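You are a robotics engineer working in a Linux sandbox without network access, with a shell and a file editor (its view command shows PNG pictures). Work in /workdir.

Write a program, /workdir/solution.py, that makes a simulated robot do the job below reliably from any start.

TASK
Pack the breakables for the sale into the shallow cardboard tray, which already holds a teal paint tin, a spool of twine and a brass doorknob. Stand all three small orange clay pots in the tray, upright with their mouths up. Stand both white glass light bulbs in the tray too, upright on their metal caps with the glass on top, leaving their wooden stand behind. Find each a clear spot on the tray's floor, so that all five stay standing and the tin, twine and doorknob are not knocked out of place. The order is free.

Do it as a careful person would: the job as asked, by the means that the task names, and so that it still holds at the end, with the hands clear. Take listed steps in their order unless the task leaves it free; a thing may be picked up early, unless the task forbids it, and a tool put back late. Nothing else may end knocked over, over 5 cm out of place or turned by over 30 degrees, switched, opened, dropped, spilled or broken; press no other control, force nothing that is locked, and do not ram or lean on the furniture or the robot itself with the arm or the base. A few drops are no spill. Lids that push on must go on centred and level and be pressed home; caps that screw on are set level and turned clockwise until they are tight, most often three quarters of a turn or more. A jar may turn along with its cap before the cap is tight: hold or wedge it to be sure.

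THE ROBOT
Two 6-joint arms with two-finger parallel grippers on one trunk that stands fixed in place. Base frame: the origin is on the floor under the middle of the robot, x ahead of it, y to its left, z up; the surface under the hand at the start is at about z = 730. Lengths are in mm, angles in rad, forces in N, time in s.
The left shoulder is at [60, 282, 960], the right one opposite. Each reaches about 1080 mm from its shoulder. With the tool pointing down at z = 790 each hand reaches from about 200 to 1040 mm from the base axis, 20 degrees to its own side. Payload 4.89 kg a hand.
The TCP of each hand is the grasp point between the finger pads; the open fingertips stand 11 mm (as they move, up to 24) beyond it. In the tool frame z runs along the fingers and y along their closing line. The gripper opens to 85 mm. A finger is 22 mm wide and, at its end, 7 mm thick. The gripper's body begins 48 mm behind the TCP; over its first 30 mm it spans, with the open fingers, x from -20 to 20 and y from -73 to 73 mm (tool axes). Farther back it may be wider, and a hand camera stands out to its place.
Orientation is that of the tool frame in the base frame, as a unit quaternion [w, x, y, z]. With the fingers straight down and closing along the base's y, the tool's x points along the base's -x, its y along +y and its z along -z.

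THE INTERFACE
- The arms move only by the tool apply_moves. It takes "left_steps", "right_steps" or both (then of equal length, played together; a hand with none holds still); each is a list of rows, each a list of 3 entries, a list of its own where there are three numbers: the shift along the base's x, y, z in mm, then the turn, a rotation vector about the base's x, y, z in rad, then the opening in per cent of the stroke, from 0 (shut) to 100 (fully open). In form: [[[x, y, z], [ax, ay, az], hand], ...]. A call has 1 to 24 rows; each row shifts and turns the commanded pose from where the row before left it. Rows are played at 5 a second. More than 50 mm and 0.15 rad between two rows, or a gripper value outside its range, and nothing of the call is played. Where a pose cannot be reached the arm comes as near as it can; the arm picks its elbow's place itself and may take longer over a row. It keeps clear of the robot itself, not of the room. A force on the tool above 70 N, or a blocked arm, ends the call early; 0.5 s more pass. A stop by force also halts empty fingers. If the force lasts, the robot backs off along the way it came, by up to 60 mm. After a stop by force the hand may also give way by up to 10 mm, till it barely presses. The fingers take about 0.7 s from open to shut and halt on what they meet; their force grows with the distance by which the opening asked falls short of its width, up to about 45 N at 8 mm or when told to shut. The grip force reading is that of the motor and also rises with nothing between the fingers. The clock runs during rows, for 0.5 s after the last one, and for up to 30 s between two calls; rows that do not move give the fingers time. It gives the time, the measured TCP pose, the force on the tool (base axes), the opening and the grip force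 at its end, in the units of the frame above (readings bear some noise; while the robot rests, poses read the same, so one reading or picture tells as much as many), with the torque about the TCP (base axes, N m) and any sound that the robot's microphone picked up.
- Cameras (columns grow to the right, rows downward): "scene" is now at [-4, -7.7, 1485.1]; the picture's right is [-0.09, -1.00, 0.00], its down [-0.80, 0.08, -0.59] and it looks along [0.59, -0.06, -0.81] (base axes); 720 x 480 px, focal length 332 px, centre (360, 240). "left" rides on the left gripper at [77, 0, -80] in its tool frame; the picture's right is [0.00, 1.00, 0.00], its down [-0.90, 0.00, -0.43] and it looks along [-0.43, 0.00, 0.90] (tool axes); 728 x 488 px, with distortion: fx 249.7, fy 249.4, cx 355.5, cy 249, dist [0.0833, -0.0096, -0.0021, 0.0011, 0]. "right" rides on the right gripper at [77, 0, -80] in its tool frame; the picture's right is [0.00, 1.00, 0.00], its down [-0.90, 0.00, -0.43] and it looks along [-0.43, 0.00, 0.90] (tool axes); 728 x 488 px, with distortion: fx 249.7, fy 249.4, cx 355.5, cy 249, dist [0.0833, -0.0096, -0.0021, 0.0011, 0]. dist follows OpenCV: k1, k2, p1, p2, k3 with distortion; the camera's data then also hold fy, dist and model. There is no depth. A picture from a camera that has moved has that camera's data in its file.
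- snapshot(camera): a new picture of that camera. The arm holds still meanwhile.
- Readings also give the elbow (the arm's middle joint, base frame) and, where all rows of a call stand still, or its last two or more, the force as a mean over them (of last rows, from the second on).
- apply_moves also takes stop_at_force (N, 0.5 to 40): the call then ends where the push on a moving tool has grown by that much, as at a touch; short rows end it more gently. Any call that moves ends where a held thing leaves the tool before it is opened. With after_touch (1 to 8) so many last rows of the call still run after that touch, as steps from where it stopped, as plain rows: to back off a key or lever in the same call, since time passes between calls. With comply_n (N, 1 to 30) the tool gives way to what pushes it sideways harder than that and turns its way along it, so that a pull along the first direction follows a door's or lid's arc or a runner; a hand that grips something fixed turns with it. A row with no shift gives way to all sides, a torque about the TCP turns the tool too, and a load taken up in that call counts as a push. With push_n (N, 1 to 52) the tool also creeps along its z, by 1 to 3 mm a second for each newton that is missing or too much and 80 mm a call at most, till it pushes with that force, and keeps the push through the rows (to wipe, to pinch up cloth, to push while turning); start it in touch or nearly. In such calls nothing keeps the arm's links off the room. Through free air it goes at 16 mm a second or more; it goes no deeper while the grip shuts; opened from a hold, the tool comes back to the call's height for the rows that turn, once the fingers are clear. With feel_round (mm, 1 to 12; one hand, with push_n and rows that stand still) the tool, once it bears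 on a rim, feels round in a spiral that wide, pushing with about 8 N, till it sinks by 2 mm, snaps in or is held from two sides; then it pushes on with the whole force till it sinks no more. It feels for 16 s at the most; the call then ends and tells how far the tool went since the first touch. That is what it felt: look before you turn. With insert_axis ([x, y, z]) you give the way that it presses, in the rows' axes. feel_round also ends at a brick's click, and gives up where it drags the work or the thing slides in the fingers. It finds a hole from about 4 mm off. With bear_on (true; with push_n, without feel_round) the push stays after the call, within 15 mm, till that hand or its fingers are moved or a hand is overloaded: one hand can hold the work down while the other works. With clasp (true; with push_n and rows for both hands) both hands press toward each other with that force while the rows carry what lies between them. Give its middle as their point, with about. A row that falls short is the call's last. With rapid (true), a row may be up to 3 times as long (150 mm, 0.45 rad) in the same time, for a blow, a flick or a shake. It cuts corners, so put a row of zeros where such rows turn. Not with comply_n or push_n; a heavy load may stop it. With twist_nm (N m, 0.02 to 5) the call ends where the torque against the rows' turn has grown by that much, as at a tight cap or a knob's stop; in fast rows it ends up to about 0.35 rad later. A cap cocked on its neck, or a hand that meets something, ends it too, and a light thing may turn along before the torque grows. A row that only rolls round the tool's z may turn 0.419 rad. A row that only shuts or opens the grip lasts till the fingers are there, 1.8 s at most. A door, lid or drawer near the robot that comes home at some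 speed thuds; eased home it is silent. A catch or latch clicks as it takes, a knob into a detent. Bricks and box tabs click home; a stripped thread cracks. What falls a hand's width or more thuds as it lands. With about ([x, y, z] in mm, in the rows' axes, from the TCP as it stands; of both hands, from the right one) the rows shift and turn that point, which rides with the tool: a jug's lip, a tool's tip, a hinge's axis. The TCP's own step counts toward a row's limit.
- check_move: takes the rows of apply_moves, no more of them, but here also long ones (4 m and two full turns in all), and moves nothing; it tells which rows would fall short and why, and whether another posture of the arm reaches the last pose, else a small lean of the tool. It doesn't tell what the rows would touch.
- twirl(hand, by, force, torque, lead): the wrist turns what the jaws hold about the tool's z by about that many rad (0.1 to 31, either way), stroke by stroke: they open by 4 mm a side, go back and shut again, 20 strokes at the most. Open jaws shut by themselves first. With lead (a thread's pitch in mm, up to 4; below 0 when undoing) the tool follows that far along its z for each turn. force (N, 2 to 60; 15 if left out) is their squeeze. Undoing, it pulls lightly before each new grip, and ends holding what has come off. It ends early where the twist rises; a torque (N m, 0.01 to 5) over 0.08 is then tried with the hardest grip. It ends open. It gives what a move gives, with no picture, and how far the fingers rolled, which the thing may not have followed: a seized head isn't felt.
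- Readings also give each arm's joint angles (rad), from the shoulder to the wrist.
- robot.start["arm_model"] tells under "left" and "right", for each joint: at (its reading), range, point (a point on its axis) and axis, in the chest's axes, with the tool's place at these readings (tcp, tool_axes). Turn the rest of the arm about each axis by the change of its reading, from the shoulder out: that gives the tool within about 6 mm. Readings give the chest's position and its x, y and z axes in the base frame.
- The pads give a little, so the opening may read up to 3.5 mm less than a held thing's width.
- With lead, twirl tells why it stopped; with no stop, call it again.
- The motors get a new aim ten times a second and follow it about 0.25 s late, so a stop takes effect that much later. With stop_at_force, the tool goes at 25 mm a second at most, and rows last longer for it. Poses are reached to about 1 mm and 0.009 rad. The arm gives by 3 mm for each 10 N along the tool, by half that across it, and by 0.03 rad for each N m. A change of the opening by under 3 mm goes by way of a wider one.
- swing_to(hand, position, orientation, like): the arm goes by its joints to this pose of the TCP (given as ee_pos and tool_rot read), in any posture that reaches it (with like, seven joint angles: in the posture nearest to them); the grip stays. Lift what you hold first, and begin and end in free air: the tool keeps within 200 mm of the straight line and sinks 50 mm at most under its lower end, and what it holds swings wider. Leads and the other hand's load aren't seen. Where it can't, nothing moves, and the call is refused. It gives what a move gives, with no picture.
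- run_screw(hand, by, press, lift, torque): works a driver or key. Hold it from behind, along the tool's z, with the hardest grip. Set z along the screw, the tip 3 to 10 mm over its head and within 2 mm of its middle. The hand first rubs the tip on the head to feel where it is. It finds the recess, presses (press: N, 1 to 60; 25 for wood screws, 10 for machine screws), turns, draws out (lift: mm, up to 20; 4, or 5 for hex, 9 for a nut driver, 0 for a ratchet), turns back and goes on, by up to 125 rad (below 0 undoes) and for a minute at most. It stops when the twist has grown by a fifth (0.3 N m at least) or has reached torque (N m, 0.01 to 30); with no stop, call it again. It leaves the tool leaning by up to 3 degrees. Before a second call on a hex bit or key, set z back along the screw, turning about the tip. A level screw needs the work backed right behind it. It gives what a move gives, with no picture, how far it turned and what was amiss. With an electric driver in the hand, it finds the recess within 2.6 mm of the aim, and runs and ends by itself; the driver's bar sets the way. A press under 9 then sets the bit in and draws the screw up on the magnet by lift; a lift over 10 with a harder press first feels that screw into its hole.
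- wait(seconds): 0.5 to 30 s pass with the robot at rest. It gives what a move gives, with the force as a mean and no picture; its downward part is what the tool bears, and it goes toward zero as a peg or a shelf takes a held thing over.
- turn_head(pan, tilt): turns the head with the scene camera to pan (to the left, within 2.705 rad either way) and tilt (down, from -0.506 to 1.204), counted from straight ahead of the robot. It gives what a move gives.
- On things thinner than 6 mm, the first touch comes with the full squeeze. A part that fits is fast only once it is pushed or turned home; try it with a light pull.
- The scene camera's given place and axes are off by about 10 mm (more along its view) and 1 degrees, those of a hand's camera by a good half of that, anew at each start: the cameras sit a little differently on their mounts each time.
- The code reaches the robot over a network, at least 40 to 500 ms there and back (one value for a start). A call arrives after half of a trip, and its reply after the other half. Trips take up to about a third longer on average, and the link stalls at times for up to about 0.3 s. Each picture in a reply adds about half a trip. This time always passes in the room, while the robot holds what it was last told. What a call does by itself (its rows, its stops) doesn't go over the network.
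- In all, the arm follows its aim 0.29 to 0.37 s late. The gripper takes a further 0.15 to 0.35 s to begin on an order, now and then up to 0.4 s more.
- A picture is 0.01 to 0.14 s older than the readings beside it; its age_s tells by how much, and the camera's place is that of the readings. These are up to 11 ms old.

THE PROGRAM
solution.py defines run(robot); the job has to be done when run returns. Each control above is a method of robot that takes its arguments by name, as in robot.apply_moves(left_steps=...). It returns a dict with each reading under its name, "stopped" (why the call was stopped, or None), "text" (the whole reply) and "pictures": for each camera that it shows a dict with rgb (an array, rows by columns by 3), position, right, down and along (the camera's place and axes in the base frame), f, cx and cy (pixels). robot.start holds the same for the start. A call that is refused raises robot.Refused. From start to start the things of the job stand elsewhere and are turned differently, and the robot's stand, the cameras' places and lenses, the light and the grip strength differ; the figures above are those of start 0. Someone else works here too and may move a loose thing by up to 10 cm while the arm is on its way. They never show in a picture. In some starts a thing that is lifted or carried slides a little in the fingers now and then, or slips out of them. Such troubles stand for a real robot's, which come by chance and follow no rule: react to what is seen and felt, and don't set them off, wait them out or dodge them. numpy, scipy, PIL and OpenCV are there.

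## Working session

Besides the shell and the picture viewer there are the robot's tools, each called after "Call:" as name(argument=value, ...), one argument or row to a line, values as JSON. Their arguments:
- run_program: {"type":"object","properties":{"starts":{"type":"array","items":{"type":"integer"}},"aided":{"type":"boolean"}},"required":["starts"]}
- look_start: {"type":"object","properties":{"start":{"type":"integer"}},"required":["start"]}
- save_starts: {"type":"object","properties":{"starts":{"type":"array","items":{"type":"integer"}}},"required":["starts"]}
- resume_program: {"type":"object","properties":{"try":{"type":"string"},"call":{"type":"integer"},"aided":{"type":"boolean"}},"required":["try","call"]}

Start 0 reads:
time: 0.0
left_ee_pos: [562.4, 284.8, 1023.8]
left_tool_rot: [0.0, 0.0, 1.0, 0.0]
left_contact_force: [0.5, 0.6, 0.2]
left_torque: [0.0, -0.03, 0.0]
left_width: 85.2
left_gripper_force: 0.1
left_joint angles: [0.002, 0.068, 0.0, 1.81, 1.876, 1.571, 0.002]
left_elbow: [87.9, 413.6, 1383.4]
right_ee_pos: [564.8, -236.5, 990.5]
right_tool_rot: [0.0, 0.0, 1.0, 0.0]
right_contact_force: [0.8, 0.2, 0.8]
right_torque: [0.0, 0.0, -0.01]
right_width: 85.3
right_gripper_force: 0.0
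right_joint angles: [0.096, 0.136, 0.0, 1.824, 1.96, 1.571, 0.098]
right_elbow: [116.5, -407.2, 1380.2]
chest position: [0.1, 0.1, 960.0]
chest axes: [[1.0, -0.0004, 0.0], [0.0004, 1.0, 0.0], [0.0, 0.0, 1.0]]
head pan, tilt: [-0.094, 0.937]
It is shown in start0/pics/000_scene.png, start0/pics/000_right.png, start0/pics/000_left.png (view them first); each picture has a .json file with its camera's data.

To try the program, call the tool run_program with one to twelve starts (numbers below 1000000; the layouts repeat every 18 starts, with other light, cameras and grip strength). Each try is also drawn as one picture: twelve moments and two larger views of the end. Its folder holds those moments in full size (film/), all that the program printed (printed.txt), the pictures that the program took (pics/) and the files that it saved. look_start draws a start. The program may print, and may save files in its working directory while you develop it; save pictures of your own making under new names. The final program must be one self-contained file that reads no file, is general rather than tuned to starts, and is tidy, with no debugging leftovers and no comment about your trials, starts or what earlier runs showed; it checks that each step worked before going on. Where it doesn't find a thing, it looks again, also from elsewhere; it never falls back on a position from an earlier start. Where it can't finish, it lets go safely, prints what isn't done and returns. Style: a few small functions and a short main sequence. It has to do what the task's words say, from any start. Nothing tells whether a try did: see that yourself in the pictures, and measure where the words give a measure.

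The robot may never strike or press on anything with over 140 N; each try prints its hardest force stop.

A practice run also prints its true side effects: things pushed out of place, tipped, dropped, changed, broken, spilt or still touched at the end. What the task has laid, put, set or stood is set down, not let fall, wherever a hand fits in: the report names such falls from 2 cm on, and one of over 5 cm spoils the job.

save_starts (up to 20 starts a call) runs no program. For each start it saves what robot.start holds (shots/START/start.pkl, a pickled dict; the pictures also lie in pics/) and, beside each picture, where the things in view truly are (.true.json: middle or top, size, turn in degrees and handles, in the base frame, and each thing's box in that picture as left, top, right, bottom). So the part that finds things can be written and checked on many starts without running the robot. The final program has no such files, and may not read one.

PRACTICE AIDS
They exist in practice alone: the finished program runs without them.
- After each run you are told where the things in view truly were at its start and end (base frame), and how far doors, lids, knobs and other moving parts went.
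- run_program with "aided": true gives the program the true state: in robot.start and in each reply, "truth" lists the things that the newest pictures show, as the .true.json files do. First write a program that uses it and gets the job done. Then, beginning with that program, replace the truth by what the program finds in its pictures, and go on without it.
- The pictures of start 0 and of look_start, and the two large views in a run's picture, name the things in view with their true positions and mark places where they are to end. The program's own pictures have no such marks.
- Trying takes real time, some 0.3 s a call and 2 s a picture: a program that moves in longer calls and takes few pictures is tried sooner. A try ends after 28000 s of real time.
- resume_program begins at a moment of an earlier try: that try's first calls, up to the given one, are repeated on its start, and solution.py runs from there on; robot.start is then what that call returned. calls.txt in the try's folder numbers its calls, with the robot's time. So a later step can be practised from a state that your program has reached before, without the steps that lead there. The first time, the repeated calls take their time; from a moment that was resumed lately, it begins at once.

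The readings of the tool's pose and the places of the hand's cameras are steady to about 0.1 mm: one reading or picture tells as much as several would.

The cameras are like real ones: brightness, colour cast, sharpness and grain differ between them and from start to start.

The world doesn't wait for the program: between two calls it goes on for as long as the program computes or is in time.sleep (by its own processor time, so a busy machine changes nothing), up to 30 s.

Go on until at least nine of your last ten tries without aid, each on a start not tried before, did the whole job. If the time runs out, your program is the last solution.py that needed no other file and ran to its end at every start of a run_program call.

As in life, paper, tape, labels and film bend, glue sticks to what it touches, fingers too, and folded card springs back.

```bash
cd /workdir; ls -laR . | head -50; cat start0/pics/*.json; nproc; python3 -c "import cv2, scipy, numpy; print(cv2.__version__, scipy.__version__, numpy.__version__)"; pip list 2>/dev/null
```

```text
.:
total 16
drwxr-xr-x  4 agent agent 4096 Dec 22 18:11 .
drwxr-xr-x 22 root  root  4096 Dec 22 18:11 ..
drwxr-xr-x  2 agent agent 4096 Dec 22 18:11 pics
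drwxr-xr-x  3 agent agent 4096 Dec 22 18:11 start0

./pics:
total 8
drwxr-xr-x 2 agent agent 4096 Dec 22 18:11 .
drwxr-xr-x 4 agent agent 4096 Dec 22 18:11 ..

./start0:
total 12
drwxr-xr-x 3 agent agent 4096 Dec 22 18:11 .
drwxr-xr-x 4 agent agent 4096 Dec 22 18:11 ..
drwxr-xr-x 2 agent agent 4096 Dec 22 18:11 pics

./start0/pics:
total 1568
drwxr-xr-x 2 agent agent   4096 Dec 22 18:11 .
drwxr-xr-x 3 agent agent   4096 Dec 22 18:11 ..
-rw-r--r-- 1 agent agent    273 Jan  1  1970 000_left.json
-rw-r--r-- 1 agent agent 485446 Jan  1  1970 000_left.png
-rw-r--r-- 1 agent agent    275 Jan  1  1970 000_right.json
-rw-r--r-- 1 agent agent 461853 Jan  1  1970 000_right.png
-rw-r--r-- 1 agent agent    195 Jan  1  1970 000_scene.json
-rw-r--r-- 1 agent agent 633913 Jan  1  1970 000_scene.png
{"position": [485.2, 284.8, 1103.3], "right": [0.0013, 1.0, -0.0005], "down": [0.9022, -0.001, 0.4313], "along": [0.4313, -0.0011, -0.9022], "f": 249.7, "cx": 355.5, "cy": 249.0, "fy": 249.4, "dist": [0.0833, -0.0096, -0.0021, 0.0011, 0], "model": "radial", "age_s": 0.131}{"position": [486.6, -236.7, 1070.3], "right": [0.0015, 1.0, -0.0003], "down": [0.9023, -0.0012, 0.4311], "along": [0.4311, -0.0009, -0.9023], "f": 249.7, "cx": 355.5, "cy": 249.0, "fy": 249.4, "dist": [0.0833, -0.0096, -0.0021, 0.0011, 0], "model": "radial", "age_s": 0.114}{"position": [-4.0, -7.7, 1485.1], "right": [-0.0939, -0.9956, 0.0], "down": [-0.8025, 0.0757, -0.5918], "along": [0.5892, -0.0556, -0.8061], "f": 332.3, "cx": 360.0, "cy": 240.0, "age_s": 0.126}2
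4.12.0 1.16.1 2.3.5
```

View /workdir/start0/pics/000_scene.png

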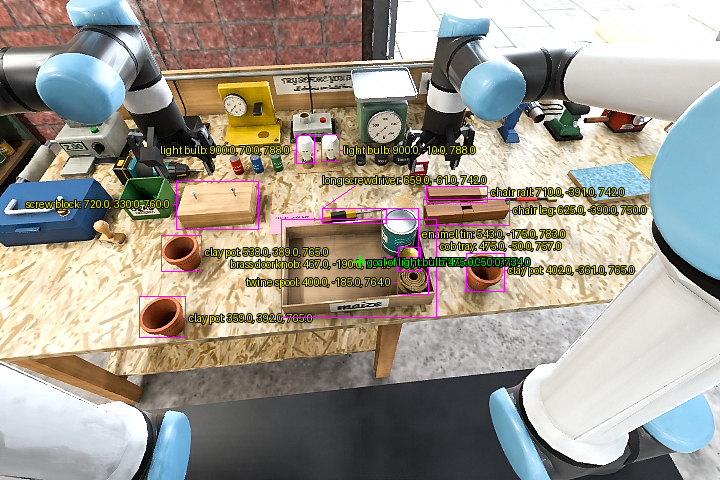

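View /workdir/start0/pics/000_right.png

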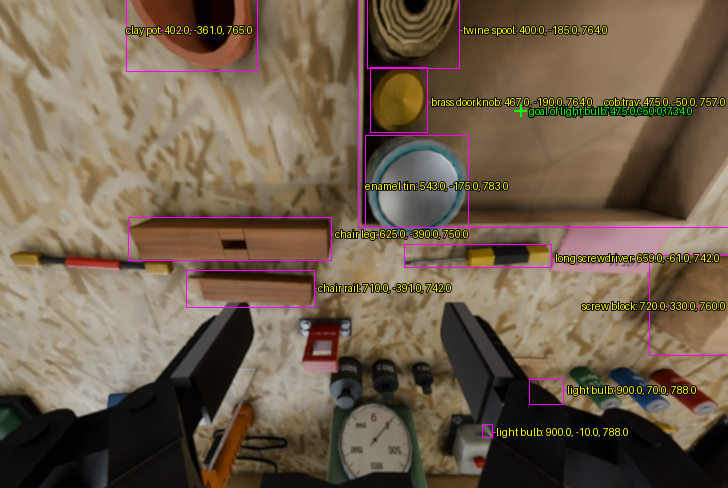

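View /workdir/start0/pics/000_left.png

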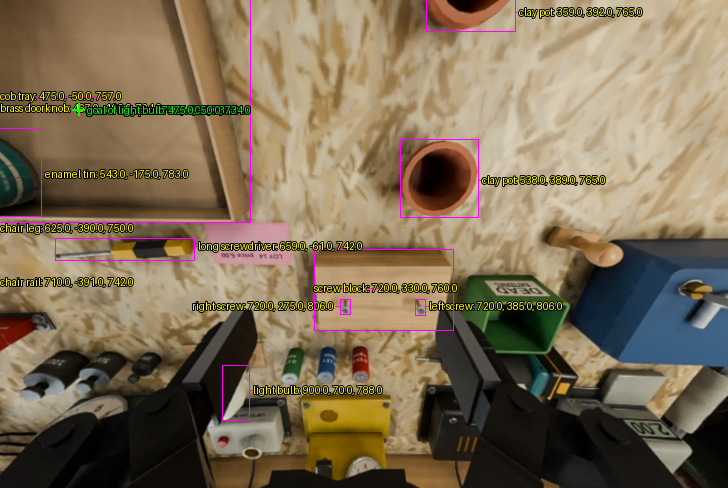

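Call:
save_starts(
  starts=[0,1,2,3,4,5,6,7,8,9,10,11,12,13,14,15,16,17],
)

```text
shots/0: start.pkl, pics/000_scene.true.json, pics/000_right.true.json, pics/000_left.true.json
shots/1: start.pkl, pics/000_scene.true.json, pics/000_right.true.json, pics/000_left.true.json
shots/2: start.pkl, pics/000_scene.true.json, pics/000_right.true.json, pics/000_left.true.json
shots/3: start.pkl, pics/000_scene.true.json, pics/000_right.true.json, pics/000_left.true.json
shots/4: start.pkl, pics/000_scene.true.json, pics/000_right.true.json, pics/000_left.true.json
shots/5: start.pkl, pics/000_scene.true.json, pics/000_right.true.json, pics/000_left.true.json
shots/6: start.pkl, pics/000_scene.true.json, pics/000_right.true.json, pics/000_left.true.json
shots/7: start.pkl, pics/000_scene.true.json, pics/000_right.true.json, pics/000_left.true.json
shots/8: start.pkl, pics/000_scene.true.json, pics/000_right.true.json, pics/000_left.true.json
shots/9: start.pkl, pics/000_scene.true.json, pics/000_right.true.json, pics/000_left.true.json
shots/10: start.pkl, pics/000_scene.true.json, pics/000_right.true.json, pics/000_left.true.json
shots/11: start.pkl, pics/000_scene.true.json, pics/000_right.true.json, pics/000_left.true.json
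shots/12: start.pkl, pics/000_scene.true.json, pics/000_right.true.json, pics/000_left.true.json
shots/13: start.pkl, pics/000_scene.true.json, pics/000_right.true.json, pics/000_left.true.json
shots/14: start.pkl, pics/000_scene.true.json, pics/000_right.true.json, pics/000_left.true.json
shots/15: start.pkl, pics/000_scene.true.json, pics/000_right.true.json, pics/000_left.true.json
shots/16: start.pkl, pics/000_scene.true.json, pics/000_right.true.json, pics/000_left.true.json
shots/17: start.pkl, pics/000_scene.true.json, pics/000_right.true.json, pics/000_left.true.json
```

```bash
cd /workdir; ls -R shots/0; cat shots/0/pics/000_scene.true.json; echo; python3 -c "
import pickle
d=pickle.load(open('shots/0/start.pkl','rb'))
for k,v in d.items():
    if k=='pictures':
        for c,p in v.items(): print(c,{a:(b if a!='rgb' else b.shape) for a,b in p.items()})
    else: print(k,':',v)
"
```

```text
shots/0:
pics
start.pkl

shots/0/pics:
000_left.json
000_left.png
000_left.true.json
000_right.json
000_right.png
000_right.true.json
000_scene.json
000_scene.png
000_scene.true.json
{"time_s": 0.0, "things": [{"name": "clay pot", "centre": [402.0, -361.0, 765.0], "size": [80.0, 80.0, 71.0], "yaw": -80.0, "tilt": 0, "foot_top_z": [730.0, 801.0], "box": [466, 253, 504, 291]}, {"name": "cob tray", "top": [475.0, -50.0, 734.0], "size": [348.0, 228.0], "yaw": -90.0}, {"name": "clay pot", "centre": [359.0, 392.0, 765.0], "size": [80.0, 80.0, 71.0], "yaw": -117.0, "tilt": 0, "foot_top_z": [730.0, 801.0], "box": [139, 296, 185, 337]}, {"name": "clay pot", "centre": [538.0, 389.0, 765.0], "size": [80.0, 80.0, 71.0], "yaw": 6.0, "tilt": 0, "foot_top_z": [730.0, 801.0], "box": [161, 235, 201, 271]}, {"name": "light bulb", "centre": [900.0, 70.0, 788.0], "size": [58.0, 58.0, 101.0],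 "yaw": -90.0, "tilt": 0, "foot_top_z": [738.0, 839.0], "box": [296, 135, 314, 163]}, {"name": "light bulb", "centre": [900.0, -10.0, 788.0], "size": [58.0, 58.0, 101.0], "yaw": -90.0, "tilt": 0, "foot_top_z": [738.0, 839.0], "box": [321, 134, 339, 161]}, {"name": "enamel tin", "centre": [543.0, -175.0, 783.0], "size": [87.0, 87.0, 99.0], "yaw": 180.0, "tilt": 0, "foot_top_z": [734.0, 833.0], "box": [381, 208, 418, 257]}, {"name": "twine spool", "centre": [400.0, -185.0, 764.0], "size": [70.0, 70.0, 60.0], "yaw": 180.0, "tilt": 0, "foot_top_z": [734.0, 794.0], "box": [397, 266, 428, 294]}, {"name": "brass doorknob", "centre": [467.0, -190.0, 764.0], "size": [50.0, 50.0, 60.0], "yaw": 180.0, "tilt": 0, "foot_top_z": [734.0, 794.0], "box": [398, 247, 420, 271]}, {"name": "right screw", "centre": [720.0, 275.0, 806.0], "moves": "slides", "axis": [0.0, 0.0, -1.0], "now": 0.0, "shut_open": [0.0, 24.0]}, {"name": "left screw", "centre": [720.0, 385.0, 806.0], "moves": "slides", "axis": [0.0, 0.0, -1.0], "now": 0.0, "shut_open": [0.0, 24.0]}, {"name": "chair leg", "centre": [625.0, -390.0, 750.0], "size": [240.0, 44.0, 40.0], "yaw": -90.0, "tilt": 0, "foot_top_z": [730.0, 770.0], "box": [423, 199, 509, 225]}, {"name": "screw block", "centre": [720.0, 330.0, 760.0], "size": [200.0, 120.0, 60.0], "yaw": -90.0, "tilt": 0, "foot_top_z": [730.0, 790.0], "box": [176, 181, 258, 229]}, {"name": "cob tray", "centre": [475.0, -50.0, 757.0], "size": [360.0, 240.0, 55.0], "yaw": -90.0, "tilt": 0, "foot_top_z": [730.0, 785.0], "box": [281, 219, 436, 317]}, {"name": "chair rail", "centre": [710.0, -391.0, 742.0], "size": [40.0, 25.0, 182.0], "yaw": 176.0, "tilt": 90, "foot_top_z": [730.0, 755.0], "box": [426, 186, 487, 202]}, {"name": "long screwdriver", "centre": [659.0, -61.0, 742.0], "size":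 [181.0, 28.0, 24.0], "yaw": -85.0, "tilt": 0, "foot_top_z": [730.0, 754.0], "box": [322, 208, 386, 223]}]}
stopped : None
text : time: 0.0
left_ee_pos: [562.4, 284.8, 1023.8]
left_tool_rot: [0.0, 0.0, 1.0, 0.0]
left_contact_force: [0.5, 0.6, 0.2]
left_torque: [0.0, -0.03, 0.0]
left_width: 85.2
left_gripper_force: 0.1
left_joint angles: [0.002, 0.068, 0.0, 1.81, 1.876, 1.571, 0.002]
left_elbow: [87.9, 413.6, 1383.4]
right_ee_pos: [564.8, -236.5, 990.5]
right_tool_rot: [0.0, 0.0, 1.0, 0.0]
right_contact_force: [0.8, 0.2, 0.8]
right_torque: [0.0, 0.0, -0.01]
right_width: 85.3
right_gripper_force: 0.0
right_joint angles: [0.096, 0.136, 0.0, 1.824, 1.96, 1.571, 0.098]
right_elbow: [116.5, -407.2, 1380.2]
chest position: [0.1, 0.1, 960.0]
chest axes: [[1.0, -0.0004, 0.0], [0.0004, 1.0, 0.0], [0.0, 0.0, 1.0]]
head pan, tilt: [-0.094, 0.937]
time : 0.0
left_ee_pos : [562.4, 284.8, 1023.8]
left_tool_rot : [0.0, 0.0, 1.0, 0.0]
left_contact_force : [0.5, 0.6, 0.2]
left_torque : [0.0, -0.03, 0.0]
left_width : 85.2
left_gripper_force : 0.1
left_joint angles : [0.002, 0.068, 0.0, 1.81, 1.876, 1.571, 0.002]
left_elbow : [87.9, 413.6, 1383.4]
right_ee_pos : [564.8, -236.5, 990.5]
right_tool_rot : [0.0, 0.0, 1.0, 0.0]
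right_contact_force : [0.8, 0.2, 0.8]
right_torque : [0.0, 0.0, -0.01]
right_width : 85.3
right_gripper_force : 0.0
right_joint angles : [0.096, 0.136, 0.0, 1.824, 1.96, 1.571, 0.098]
right_elbow : [116.5, -407.2, 1380.2]
chest position : [0.1, 0.1, 960.0]
chest axes : [[1.0, -0.0004, 0.0], [0.0004, 1.0, 0.0], [0.0, 0.0, 1.0]]
head pan, tilt : [-0.094, 0.937]
scene {'position': array([  -4. ,   -7.7, 1485.1]), 'right': array([-0.0939, -0.9956,  0.    ]), 'down': array([-0.8025,  0.0757, -0.5918]), 'along': array([ 0.5892, -0.0556, -0.8061]), 'f': 332.3, 'cx': 360.0, 'cy': 240.0, 'age_s': 0.126, 'rgb': (480, 720, 3)}
right {'position': array([ 486.6, -236.7, 1070.3]), 'right': array([ 1.5e-03,  1.0e+00, -3.0e-04]), 'down': array([ 0.9023, -0.0012,  0.4311]), 'along': array([ 4.311e-01, -9.000e-04, -9.023e-01]), 'f': 249.7, 'cx': 355.5, 'cy': 249.0, 'fy': 249.4, 'dist': array([ 0.0833, -0.0096, -0.0021,  0.0011,  0.    ]), 'model': 'radial', 'age_s': 0.114, 'rgb': (488, 728, 3)}
left {'position': array([ 485.2,  284.8, 1103.3]), 'right': array([ 1.3e-03,  1.0e+00, -5.0e-04]), 'down': array([ 0.9022, -0.001 ,  0.4313]), 'along': array([ 0.4313, -0.0011, -0.9022]), 'f': 249.7, 'cx': 355.5, 'cy': 249.0, 'fy': 249.4, 'dist': array([ 0.0833, -0.0096, -0.0021,  0.0011,  0.    ]), 'model': 'radial', 'age_s': 0.131, 'rgb': (488, 728, 3)}
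arm_model : {'left': {'at': [0.00192, 0.06772, 0.0, 1.80903, 1.8771, 1.57045, 0.00175], 'range': [[-2.96706, 2.96706], [-1.65806, 1.95477], [0.0, 0.0], [0.03491, 2.86234], [-1.15192, 4.76475], [-2.96706, 2.96706], [-3.05433, 3.05433]], 'point': [[60.0, 420.0, 0.0], [59.7, 282.0, 0.0], [59.7, 282.0, 0.0], [88.8, 412.9, 424.0], [462.6, 412.2, 305.9], [462.3, 285.2, 305.9], [562.3, 285.0, 206.0]], 'axis': [[0.0, 0.0, -1.0], [0.002, 1.0, 0.0], [0.0, 0.0, 0.0], [0.002, 1.0, 0.0], [-0.002, -1.0, 0.0], [1.0, -0.002, 0.0002], [-0.0002, 0.0003, 1.0]], 'slides': [False, False, False, False, False, False, False], 'tcp': [562.4, 284.9, 63.9], 'tool_axes': [[-1.0, 0.0002, -0.0002], [0.0002, 1.0, -0.0003], [0.0002, -0.0003, -1.0]]}, 'right': {'at': [0.09669, 0.13579, 0.0, 1.82387, 1.95983, 1.5708, 0.09704], 'range': [[-2.96706, 2.96706], [-1.65806, 1.95477], [0.0, 0.0], [0.03491, 2.86234], [-1.15192, 4.76475], [-2.96706, 2.96706], [-3.05433, 3.05433]], 'point': [[60.0, -420.0, 0.0], [46.7, -282.6, 0.0], [46.7, -282.6, 0.0], [116.6, -407.5, 421.1], [477.7, -372.5, 272.4], [465.4, -246.1, 272.4], [564.9, -236.4, 172.4]], 'axis': [[0.0, 0.0, 1.0], [-0.0965, 0.9953, 0.0], [0.0, 0.0, 0.0], [-0.0965, 0.9953, 0.0], [0.0965, -0.9953, 0.0], [-0.9953, -0.0965, -0.0001], [0.0001, 0.0, -1.0]], 'slides': [False, False, False, False, False, False, False], 'tcp': [565.0, -236.4, 30.4], 'tool_axes': [[-1.0, 0.0004, -0.0001], [0.0004, 1.0, 0.0], [0.0001, 0.0, -1.0]]}}
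```

```bash
cd /workdir; python3 -c "
import json
for s in range(18):
    t=json.load(open(f'shots/{s}/pics/000_scene.true.json'))
    print('---',s)
    it=t if isinstance(t,list) else t.get('things',t)
    for o in it:
        print('  ',{k:v for k,v in o.items() if k!='box'})
" | cut -c1-220 | head -120
```

```text
--- 0
   {'name': 'clay pot', 'centre': [402.0, -361.0, 765.0], 'size': [80.0, 80.0, 71.0], 'yaw': -80.0, 'tilt': 0, 'foot_top_z': [730.0, 801.0]}
   {'name': 'cob tray', 'top': [475.0, -50.0, 734.0], 'size': [348.0, 228.0], 'yaw': -90.0}
   {'name': 'clay pot', 'centre': [359.0, 392.0, 765.0], 'size': [80.0, 80.0, 71.0], 'yaw': -117.0, 'tilt': 0, 'foot_top_z': [730.0, 801.0]}
   {'name': 'clay pot', 'centre': [538.0, 389.0, 765.0], 'size': [80.0, 80.0, 71.0], 'yaw': 6.0, 'tilt': 0, 'foot_top_z': [730.0, 801.0]}
   {'name': 'light bulb', 'centre': [900.0, 70.0, 788.0], 'size': [58.0, 58.0, 101.0], 'yaw': -90.0, 'tilt': 0, 'foot_top_z': [738.0, 839.0]}
   {'name': 'light bulb', 'centre': [900.0, -10.0, 788.0], 'size': [58.0, 58.0, 101.0], 'yaw': -90.0, 'tilt': 0, 'foot_top_z': [738.0, 839.0]}
   {'name': 'enamel tin', 'centre': [543.0, -175.0, 783.0], 'size': [87.0, 87.0, 99.0], 'yaw': 180.0, 'tilt': 0, 'foot_top_z': [734.0, 833.0]}
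   {'name': 'twine spool', 'centre': [400.0, -185.0, 764.0], 'size': [70.0, 70.0, 60.0], 'yaw': 180.0, 'tilt': 0, 'foot_top_z': [734.0, 794.0]}
   {'name': 'brass doorknob', 'centre': [467.0, -190.0, 764.0], 'size': [50.0, 50.0, 60.0], 'yaw': 180.0, 'tilt': 0, 'foot_top_z': [734.0, 794.0]}
   {'name': 'right screw', 'centre': [720.0, 275.0, 806.0], 'moves': 'slides', 'axis': [0.0, 0.0, -1.0], 'now': 0.0, 'shut_open': [0.0, 24.0]}
   {'name': 'left screw', 'centre': [720.0, 385.0, 806.0], 'moves': 'slides', 'axis': [0.0, 0.0, -1.0], 'now': 0.0, 'shut_open': [0.0, 24.0]}
   {'name': 'chair leg', 'centre': [625.0, -390.0, 750.0], 'size': [240.0, 44.0, 40.0], 'yaw': -90.0, 'tilt': 0, 'foot_top_z': [730.0, 770.0]}
   {'name': 'screw block', 'centre': [720.0, 330.0, 760.0], 'size': [200.0, 120.0, 60.0], 'yaw': -90.0, 'tilt': 0, 'foot_top_z': [730.0, 790.0]}
   {'name': 'cob tray', 'centre': [475.0, -50.0, 757.0], 'size': [360.0, 240.0, 55.0], 'yaw': -90.0, 'tilt': 0, 'foot_top_z': [730.0, 785.0]}
   {'name': 'chair rail', 'centre': [710.0, -391.0, 742.0], 'size': [40.0, 25.0, 182.0], 'yaw': 176.0, 'tilt': 90, 'foot_top_z': [730.0, 755.0]}
   {'name': 'long screwdriver', 'centre': [659.0, -61.0, 742.0], 'size': [181.0, 28.0, 24.0], 'yaw': -85.0, 'tilt': 0, 'foot_top_z': [730.0, 754.0]}
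--- 1
   {'name': 'clay pot', 'centre': [477.0, -471.0, 765.0], 'size': [80.0, 80.0, 71.0], 'yaw': 106.0, 'tilt': 0, 'foot_top_z': [730.0, 801.0]}
   {'name': 'cob tray', 'top': [475.0, -100.0, 734.0], 'size': [348.0, 228.0], 'yaw': -90.0}
   {'name': 'clay pot', 'centre': [353.0, 204.0, 765.0], 'size': [80.0, 80.0, 71.0], 'yaw': -102.0, 'tilt': 0, 'foot_top_z': [730.0, 801.0]}
   {'name': 'clay pot', 'centre': [563.0, 187.0, 765.0], 'size': [80.0, 80.0, 71.0], 'yaw': 176.0, 'tilt': 0, 'foot_top_z': [730.0, 801.0]}
   {'name': 'light bulb', 'centre': [900.0, 20.0, 788.0], 'size': [58.0, 58.0, 101.0], 'yaw': -90.0, 'tilt': 0, 'foot_top_z': [738.0, 839.0]}
   {'name': 'light bulb', 'centre': [900.0, -60.0, 788.0], 'size': [58.0, 58.0, 101.0], 'yaw': -90.0, 'tilt': 0, 'foot_top_z': [738.0, 839.0]}
   {'name': 'enamel tin', 'centre': [543.0, -225.0, 783.0], 'size': [87.0, 87.0, 99.0], 'yaw': 180.0, 'tilt': 0, 'foot_top_z': [734.0, 833.0]}
   {'name': 'twine spool', 'centre': [400.0, -235.0, 764.0], 'size': [70.0, 70.0, 60.0], 'yaw': 180.0, 'tilt': 0, 'foot_top_z': [734.0, 794.0]}
   {'name': 'brass doorknob', 'centre': [467.0, -240.0, 764.0], 'size': [50.0, 50.0, 60.0], 'yaw': 180.0, 'tilt': 0, 'foot_top_z': [734.0, 794.0]}
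   {'name': 'right screw', 'centre': [720.0, 225.0, 806.0], 'moves': 'slides', 'axis': [0.0, 0.0, -1.0], 'now': 0.0, 'shut_open': [0.0, 24.0]}
   {'name': 'left screw', 'centre': [720.0, 335.0, 806.0], 'moves': 'slides', 'axis': [0.0, 0.0, -1.0], 'now': 0.0, 'shut_open': [0.0, 24.0]}
   {'name': 'screw block', 'centre': [720.0, 280.0, 760.0], 'size': [200.0, 120.0, 60.0], 'yaw': -90.0, 'tilt': 0, 'foot_top_z': [730.0, 790.0]}
   {'name': 'chair leg', 'centre': [625.0, -440.0, 750.0], 'size': [240.0, 44.0, 40.0], 'yaw': -90.0, 'tilt': 0, 'foot_top_z': [730.0, 770.0]}
   {'name': 'chair rail', 'centre': [710.0, -441.0, 742.0], 'size': [40.0, 25.0, 182.0], 'yaw': 176.0, 'tilt': 90, 'foot_top_z': [730.0, 755.0]}
   {'name': 'sale ticket', 'centre': [650.0, 70.0, 731.0], 'size': [127.0, 76.0, 2.0], 'yaw': -92.0, 'tilt': 0, 'foot_top_z': [730.0, 732.0]}
   {'name': 'long screwdriver', 'centre': [659.0, -111.0, 742.0], 'size': [181.0, 28.0, 24.0], 'yaw': -85.0, 'tilt': 0, 'foot_top_z': [730.0, 754.0]}
--- 2
   {'name': 'clay pot', 'centre': [533.0, -557.0, 765.0], 'size': [80.0, 80.0, 71.0], 'yaw': -71.0, 'tilt': 0, 'foot_top_z': [730.0, 801.0]}
   {'name': 'cob tray', 'top': [475.0, -100.0, 734.0], 'size': [348.0, 228.0], 'yaw': -90.0}
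   {'name': 'clay pot', 'centre': [453.0, 244.0, 765.0], 'size': [80.0, 80.0, 71.0], 'yaw': -27.0, 'tilt': 0, 'foot_top_z': [730.0, 801.0]}
   {'name': 'clay pot', 'centre': [424.0, 424.0, 765.0], 'size': [80.0, 80.0, 71.0], 'yaw': 145.0, 'tilt': 0, 'foot_top_z': [730.0, 801.0]}
   {'name': 'light bulb', 'centre': [900.0, 20.0, 788.0], 'size': [58.0, 58.0, 101.0], 'yaw': -90.0, 'tilt': 0, 'foot_top_z': [738.0, 839.0]}
   {'name': 'light bulb', 'centre': [900.0, -60.0, 788.0], 'size': [58.0, 58.0, 101.0], 'yaw': -90.0, 'tilt': 0, 'foot_top_z': [738.0, 839.0]}
   {'name': 'enamel tin', 'centre': [543.0, -225.0, 783.0], 'size': [87.0, 87.0, 99.0], 'yaw': 180.0, 'tilt': 0, 'foot_top_z': [734.0, 833.0]}
   {'name': 'twine spool', 'centre': [400.0, -235.0, 764.0], 'size': [70.0, 70.0, 60.0], 'yaw': 180.0, 'tilt': 0, 'foot_top_z': [734.0, 794.0]}
   {'name': 'brass doorknob', 'centre': [467.0, -240.0, 764.0], 'size': [50.0, 50.0, 60.0], 'yaw': 180.0, 'tilt': 0, 'foot_top_z': [734.0, 794.0]}
   {'name': 'left screw', 'centre': [720.0, 335.0, 806.0], 'moves': 'slides', 'axis': [0.0, 0.0, -1.0], 'now': 0.0, 'shut_open': [0.0, 24.0]}
   {'name': 'right screw', 'centre': [720.0, 225.0, 806.0], 'moves': 'slides', 'axis': [0.0, 0.0, -1.0], 'now': 0.0, 'shut_open': [0.0, 24.0]}
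   {'name': 'screw block', 'centre': [720.0, 280.0, 760.0], 'size': [200.0, 120.0, 60.0], 'yaw': -90.0, 'tilt': 0, 'foot_top_z': [730.0, 790.0]}
   {'name': 'cob tray', 'centre': [475.0, -100.0, 757.0], 'size': [360.0, 240.0, 55.0], 'yaw': -90.0, 'tilt': 0, 'foot_top_z': [730.0, 785.0]}
   {'name': 'dead battery box', 'centre': [760.0, 490.0, 767.0], 'size': [110.0, 100.0, 75.0], 'yaw': -90.0, 'tilt': 0, 'foot_top_z': [730.0, 805.0]}
   {'name': 'torch battery', 'centre': [894.0, 250.0, 760.0], 'size': [32.0, 32.0, 61.0], 'yaw': -84.0, 'tilt': 0, 'foot_top_z': [730.0, 791.0]}
   {'name': 'long screwdriver', 'centre': [659.0, -111.0, 742.0], 'size': [181.0, 28.0, 24.0], 'yaw': -85.0, 'tilt': 0, 'foot_top_z': [730.0, 754.0]}
--- 3
   {'name': 'clay pot', 'centre': [387.0, -499.0, 765.0], 'size': [80.0, 80.0, 71.0], 'yaw': 53.0, 'tilt': 0, 'foot_top_z': [730.0, 801.0]}
   {'name': 'cob tray', 'top': [475.0, -50.0, 734.0], 'size': [348.0, 228.0], 'yaw': -90.0}
   {'name': 'clay pot', 'centre': [364.0, 257.0, 765.0], 'size': [80.0, 80.0, 71.0], 'yaw': -9.0, 'tilt': 0, 'foot_top_z': [730.0, 801.0]}
   {'name': 'clay pot', 'centre': [394.0, 494.0, 765.0], 'size': [80.0, 80.0, 71.0], 'yaw': -122.0, 'tilt': 0, 'foot_top_z': [730.0, 801.0]}
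   {'name': 'light bulb', 'centre': [900.0, 70.0, 788.0], 'size': [58.0, 58.0, 101.0], 'yaw': -90.0, 'tilt': 0, 'foot_top_z': [738.0, 839.0]}
   {'name': 'light bulb', 'centre': [900.0, -10.0, 788.0], 'size': [58.0, 58.0, 101.0], 'yaw': -90.0, 'tilt': 0, 'foot_top_z': [738.0, 839.0]}
   {'name': 'enamel tin', 'centre': [543.0, -175.0, 783.0], 'size': [87.0, 87.0, 99.0], 'yaw': 180.0, 'tilt': 0, 'foot_top_z': [734.0, 833.0]}
   {'name': 'twine spool', 'centre': [400.0, -185.0, 764.0], 'size': [70.0, 70.0, 60.0], 'yaw': 180.0, 'tilt': 0, 'foot_top_z': [734.0, 794.0]}
   {'name': 'brass doorknob', 'centre': [467.0, -190.0, 764.0], 'size': [50.0, 50.0, 60.0], 'yaw': 180.0, 'tilt': 0, 'foot_top_z': [734.0, 794.0]}
   {'name': 'left screw', 'centre': [720.0, 385.0, 806.0], 'moves': 'slides', 'axis': [0.0, 0.0, -1.0], 'now': 0.0, 'shut_open': [0.0, 24.0]}
   {'name': 'right screw', 'centre': [720.0, 275.0, 806.0], 'moves': 'slides', 'axis': [0.0, 0.0, -1.0], 'now': 0.0, 'shut_open': [0.0, 24.0]}
   {'name': 'screw block', 'centre': [720.0, 330.0, 760.0], 'size': [200.0, 120.0, 60.0], 'yaw': -90.0, 'tilt': 0, 'foot_top_z': [730.0, 790.0]}
   {'name': 'dead battery box', 'centre': [760.0, 540.0, 767.0], 'size': [110.0, 100.0, 75.0], 'yaw': -90.0, 'tilt': 0, 'foot_top_z': [730.0, 805.0]}
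   {'name': 'sale ticket', 'centre': [650.0, 120.0, 731.0], 'size': [127.0, 76.0, 2.0], 'yaw': -92.0, 'tilt': 0, 'foot_top_z': [730.0, 732.0]}
   {'name': 'chair leg', 'centre': [625.0, -390.0, 750.0], 'size': [240.0, 44.0, 40.0], 'yaw': -90.0, 'tilt': 0, 'foot_top_z': [730.0, 770.0]}
   {'name': 'cob tray', 'centre': [475.0, -50.0, 757.0], 'size': [360.0, 240.0, 55.0], 'yaw': -90.0, 'tilt': 0, 'foot_top_z': [730.0, 785.0]}
--- 4
   {'name': 'clay pot', 'centre': [424.0, -469.0, 765.0], 'size': [80.0, 80.0, 71.0], 'yaw': 166.0, 'tilt': 0, 'foot_top_z': [730.0, 801.0]}
   {'name': 'cob tray', 'top': [475.0, -100.0, 734.0], 'size': [348.0, 228.0], 'yaw': -90.0}
   {'name': 'clay pot', 'centre': [566.0, 243.0, 765.0], 'size': [80.0, 80.0, 71.0], 'yaw': 92.0, 'tilt': 0, 'foot_top_z': [730.0, 801.0]}
   {'name': 'clay pot', 'centre': [505.0, 379.0, 765.0], 'size': [80.0, 80.0, 71.0], 'yaw': -108.0, 'tilt': 0, 'foot_top_z': [730.0, 801.0]}
   {'name': 'light bulb', 'centre': [900.0, 20.0, 788.0], 'size': [58.0, 58.0, 101.0], 'yaw': -90.0, 'tilt': 0, 'foot_top_z': [738.0, 839.0]}
   {'name': 'light bulb', 'centre': [900.0, -60.0, 788.0], 'size': [58.0, 58.0, 101.0], 'yaw': -90.0, 'tilt': 0, 'foot_top_z': [738.0, 839.0]}
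   {'name': 'enamel tin', 'centre': [543.0, -225.0, 783.0], 'size': [87.0, 87.0, 99.0], 'yaw': 180.0, 'tilt': 0, 'foot_top_z': [734.0, 833.0]}
   {'name': 'twine spool', 'centre': [400.0, -235.0, 764.0], 'size': [70.0, 70.0, 60.0], 'yaw': 180.0, 'tilt': 0, 'foot_top_z': [734.0, 794.0]}
   {'name': 'brass doorknob', 'centre': [467.0, -240.0, 764.0], 'size': [50.0, 50.0, 60.0], 'yaw': 180.0, 'tilt': 0, 'foot_top_z': [734.0, 794.0]}
   {'name': 'chair rail', 'centre': [710.0, -441.0, 742.0], 'size': [40.0, 25.0, 182.0], 'yaw': 176.0, 'tilt': 90, 'foot_top_z': [730.0, 755.0]}
   {'name': 'chair leg', 'centre': [625.0, -440.0, 750.0], 'size': [240.0, 44.0, 40.0], 'yaw': -90.0, 'tilt': 0, 'foot_top_z': [730.0, 770.0]}
   {'name': 'iron weight', 'centre': [900.0, -300.0, 764.0], 'size': [57.0, 57.0, 67.0], 'yaw': -90.0, 'tilt': 0, 'foot_top_z': [730.0, 797.0]}
   {'name': 'iron weight', 'centre': [900.0, -230.0, 759.0], 'size': [45.0, 45.0, 58.0], 'yaw': -90.0, 'tilt': 0, 'foot_top_z': [730.0, 788.0]}
   {'name': 'right screw', 'centre': [720.0, 225.0, 806.0], 'moves': 'slides', 'axis': [0.0, 0.0, -1.0], 'now': 0.0, 'shut_open': [0.0, 24.0]}
   {'name': 'long screwdriver', 'centre': [659.0, -111.0, 742.0], 'size': [181.0, 28.0, 24.0], 'yaw': -85.0, 'tilt': 0, 'foot_top_z': [730.0, 754.0]}
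   {'name': 'iron weight', 'centre': [900.0, -160.0, 754.0], 'size': [33.0, 33.0, 48.0], 'yaw': -90.0, 'tilt': 0, 'foot_top_z': [730.0, 778.0]}
--- 5
   {'name': 'clay pot', 'centre': [420.0, -313.0, 765.0], 'size': [80.0, 80.0, 71.0], 'yaw': -28.0, 'tilt': 0, 'foot_top_z': [730.0, 801.0]}
   {'name': 'cob tray', 'top': [475.0, -50.0, 734.0], 'size': [348.0, 228.0], 'yaw': -90.0}
   {'name': 'clay pot', 'centre': [352.0, 375.0, 765.0], 'size': [80.0, 80.0, 71.0], 'yaw': -3.0, 'tilt': 0, 'foot_top_z': [730.0, 801.0]}
   {'name': 'clay pot', 'centre': [506.0, 500.0, 765.0], 'size': [80.0, 80.0, 71.0], 'yaw': -44.0, 'tilt': 0, 'foot_top_z': [730.0, 801.0]}
   {'name': 'light bulb', 'centre': [900.0, 70.0, 788.0], 'size': [58.0, 58.0, 101.0], 'yaw': -90.0, 'tilt': 0, 'foot_top_z': [738.0, 839.0]}
   {'name': 'light bulb', 'centre': [900.0, -10.0, 788.0], 'size': [58.0, 58.0, 101.0], 'yaw': -90.0, 'tilt': 0, 'foot_top_z': [738.0, 839.0]}
   {'name': 'enamel tin', 'centre': [543.0, -175.0, 783.0], 'size': [87.0, 87.0, 99.0], 'yaw': 180.0, 'tilt': 0, 'foot_top_z': [734.0, 833.0]}
   {'name': 'twine spool', 'centre': [400.0, -185.0, 764.0], 'size': [70.0, 70.0, 60.0], 'yaw': 180.0, 'tilt': 0, 'foot_top_z': [734.0, 794.0]}
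   {'name': 'brass doorknob', 'centre': [467.0, -190.0, 764.0], 'size': [50.0, 50.0, 60.0], 'yaw': 180.0, 'tilt': 0, 'foot_top_z': [734.0, 794.0]}
   {'name': 'left screw', 'centre': [720.0, 385.0, 806.0], 'moves': 'slides', 'axis': [0.0, 0.0, -1.0], 'now': 0.0, 'shut_open': [0.0, 24.0]}
   {'name': 'right screw', 'centre': [720.0, 275.0, 806.0], 'moves': 'slides', 'axis': [0.0, 0.0, -1.0], 'now': 0.0, 'shut_open': [0.0, 24.0]}
   {'name': 'screw block', 'centre': [720.0, 330.0, 760.0], 'size': [200.0, 120.0, 60.0], 'yaw': -90.0, 'tilt': 0, 'foot_top_z': [730.0, 790.0]}
   {'name': 'sold stamp', 'centre': [640.0, 620.0, 769.0], 'size': [62.0, 32.0, 78.0], 'yaw': -100.0, 'tilt': 0, 'foot_top_z': [730.0, 808.0], 'handles': [[640.0, 620.0, 791.0]]}
   {'name': 'dead battery box', 'centre': [760.0, 540.0, 767.0], 'size': [110.0, 100.0, 75.0], 'yaw': -90.0, 'tilt': 0, 'foot_top_z': [730.0, 805.0]}
   {'name': 'cob tray', 'centre': [475.0, -50.0, 757.0], 'size': [360.0, 240.0, 55.0], 'yaw': -90.0, 'tilt': 0, 'foot_top_z': [730.0, 785.0]}
   {'name': 'cash box key', 'centre': [674.0, 710.0, 838.0], 'size': [3.0, 26.0, 41.0], 'yaw': 180.0, 'tilt': 0, 'foot_top_z': [818.0, 859.0]}
--- 6
   {'name': 'clay pot', 'centre': [580.0, -553.0, 765.0], 'size': [80.0, 80.0, 71.0], 'yaw': -42.0, 'tilt': 0, 'foot_top_z': [730.0, 801.0]}
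   {'name': 'cob tray', 'top': [525.0, -100.0, 734.0], 'size': [348.0, 228.0], 'yaw': -90.0}
   {'name': 'clay pot', 'centre': [508.0, 155.0, 765.0], 'size': [80.0, 80.0, 71.0], 'yaw': 36.0, 'tilt': 0, 'foot_top_z': [730.0, 801.0]}
   {'name': 'clay pot', 'centre': [658.0, 472.0, 765.0], 'size': [80.0, 80.0, 71.0], 'yaw': 173.0, 'tilt': 0, 'foot_top_z': [730.0, 801.0]}
   {'name': 'light bulb', 'centre': [950.0, 20.0, 788.0], 'size': [58.0, 58.0, 101.0], 'yaw': -90.0, 'tilt': 0, 'foot_top_z': [738.0, 839.0]}
   {'name': 'light bulb', 'centre': [950.0, -60.0, 788.0], 'size': [58.0, 58.0, 101.0], 'yaw': -90.0, 'tilt': 0, 'foot_top_z': [738.0, 839.0]}
   {'name': 'enamel tin', 'centre': [593.0, -225.0, 783.0], 'size': [87.0, 87.0, 99.0], 'yaw': 180.0, 'tilt': 0, 'foot_top_z': [734.0, 833.0]}
   {'name': 'twine spool', 'centre': [450.0, -235.0, 764.0], 'size': [70.0, 70.0, 60.0], 'yaw': 180.0, 'tilt': 0, 'foot_top_z': [734.0, 794.0]}
   {'name': 'brass doorknob', 'centre': [517.0, -240.0, 764.0], 'size': [50.0, 50.0, 60.0], 'yaw': 180.0, 'tilt': 0, 'foot_top_z': [734.0, 794.0]}
   {'name': 'right screw', 'centre': [770.0, 225.0, 806.0], 'moves': 'slides', 'axis': [0.0, 0.0, -1.0], 'now': 0.0, 'shut_open': [0.0, 24.0]}
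   {'name': 'left screw', 'centre': [770.0, 335.0, 806.0], 'moves': 'slides', 'axis': [0.0, 0.0, -1.0], 'now': 0.0, 'shut_open': [0.0, 24.0]}
   {'name': 'screw block', 'centre': [770.0, 280.0, 760.0], 'size': [200.0, 120.0, 60.0], 'yaw': -90.0, 'tilt': 0, 'foot_top_z': [730.0, 790.0]}
   {'name': 'chair leg', 'centre': [675.0, -440.0, 750.0], 'size': [240.0, 44.0, 40.0], 'yaw': -90.0, 'tilt': 0, 'foot_top_z': [730.0, 770.0]}
   {'name': 'sale ticket', 'centre': [700.0, 70.0, 731.0], 'size': [127.0, 76.0, 2.0], 'yaw': -92.0, 'tilt': 0, 'foot_top_z': [730.0, 732.0]}
   {'name': 'chair rail', 'centre': [760.0, -441.0, 742.0], 'size': [40.0, 25.0, 182.0], 'yaw': 176.0, 'tilt': 90, 'foot_top_z': [730.0, 755.0]}
   {'name': 'long screwdriver', 'centre': [709.0, -111.0, 742.0], 'size': [181.0, 28.0, 24.0], 'yaw': -85.0, 'tilt': 0, 'foot_top_z': [730.0, 754.0]}
--- 7Traceback (most recent call last):
  File "<string>", line 8, in <module>
    print('  ',{k:v for k,v in o.items() if k!='box'})
    ~~~~~^^^^^^^^^^^^^^^^^^^^^^^^^^^^^^^^^^^^^^^^^^^^^
BrokenPipeError: [Errno 32] Broken pipe
```

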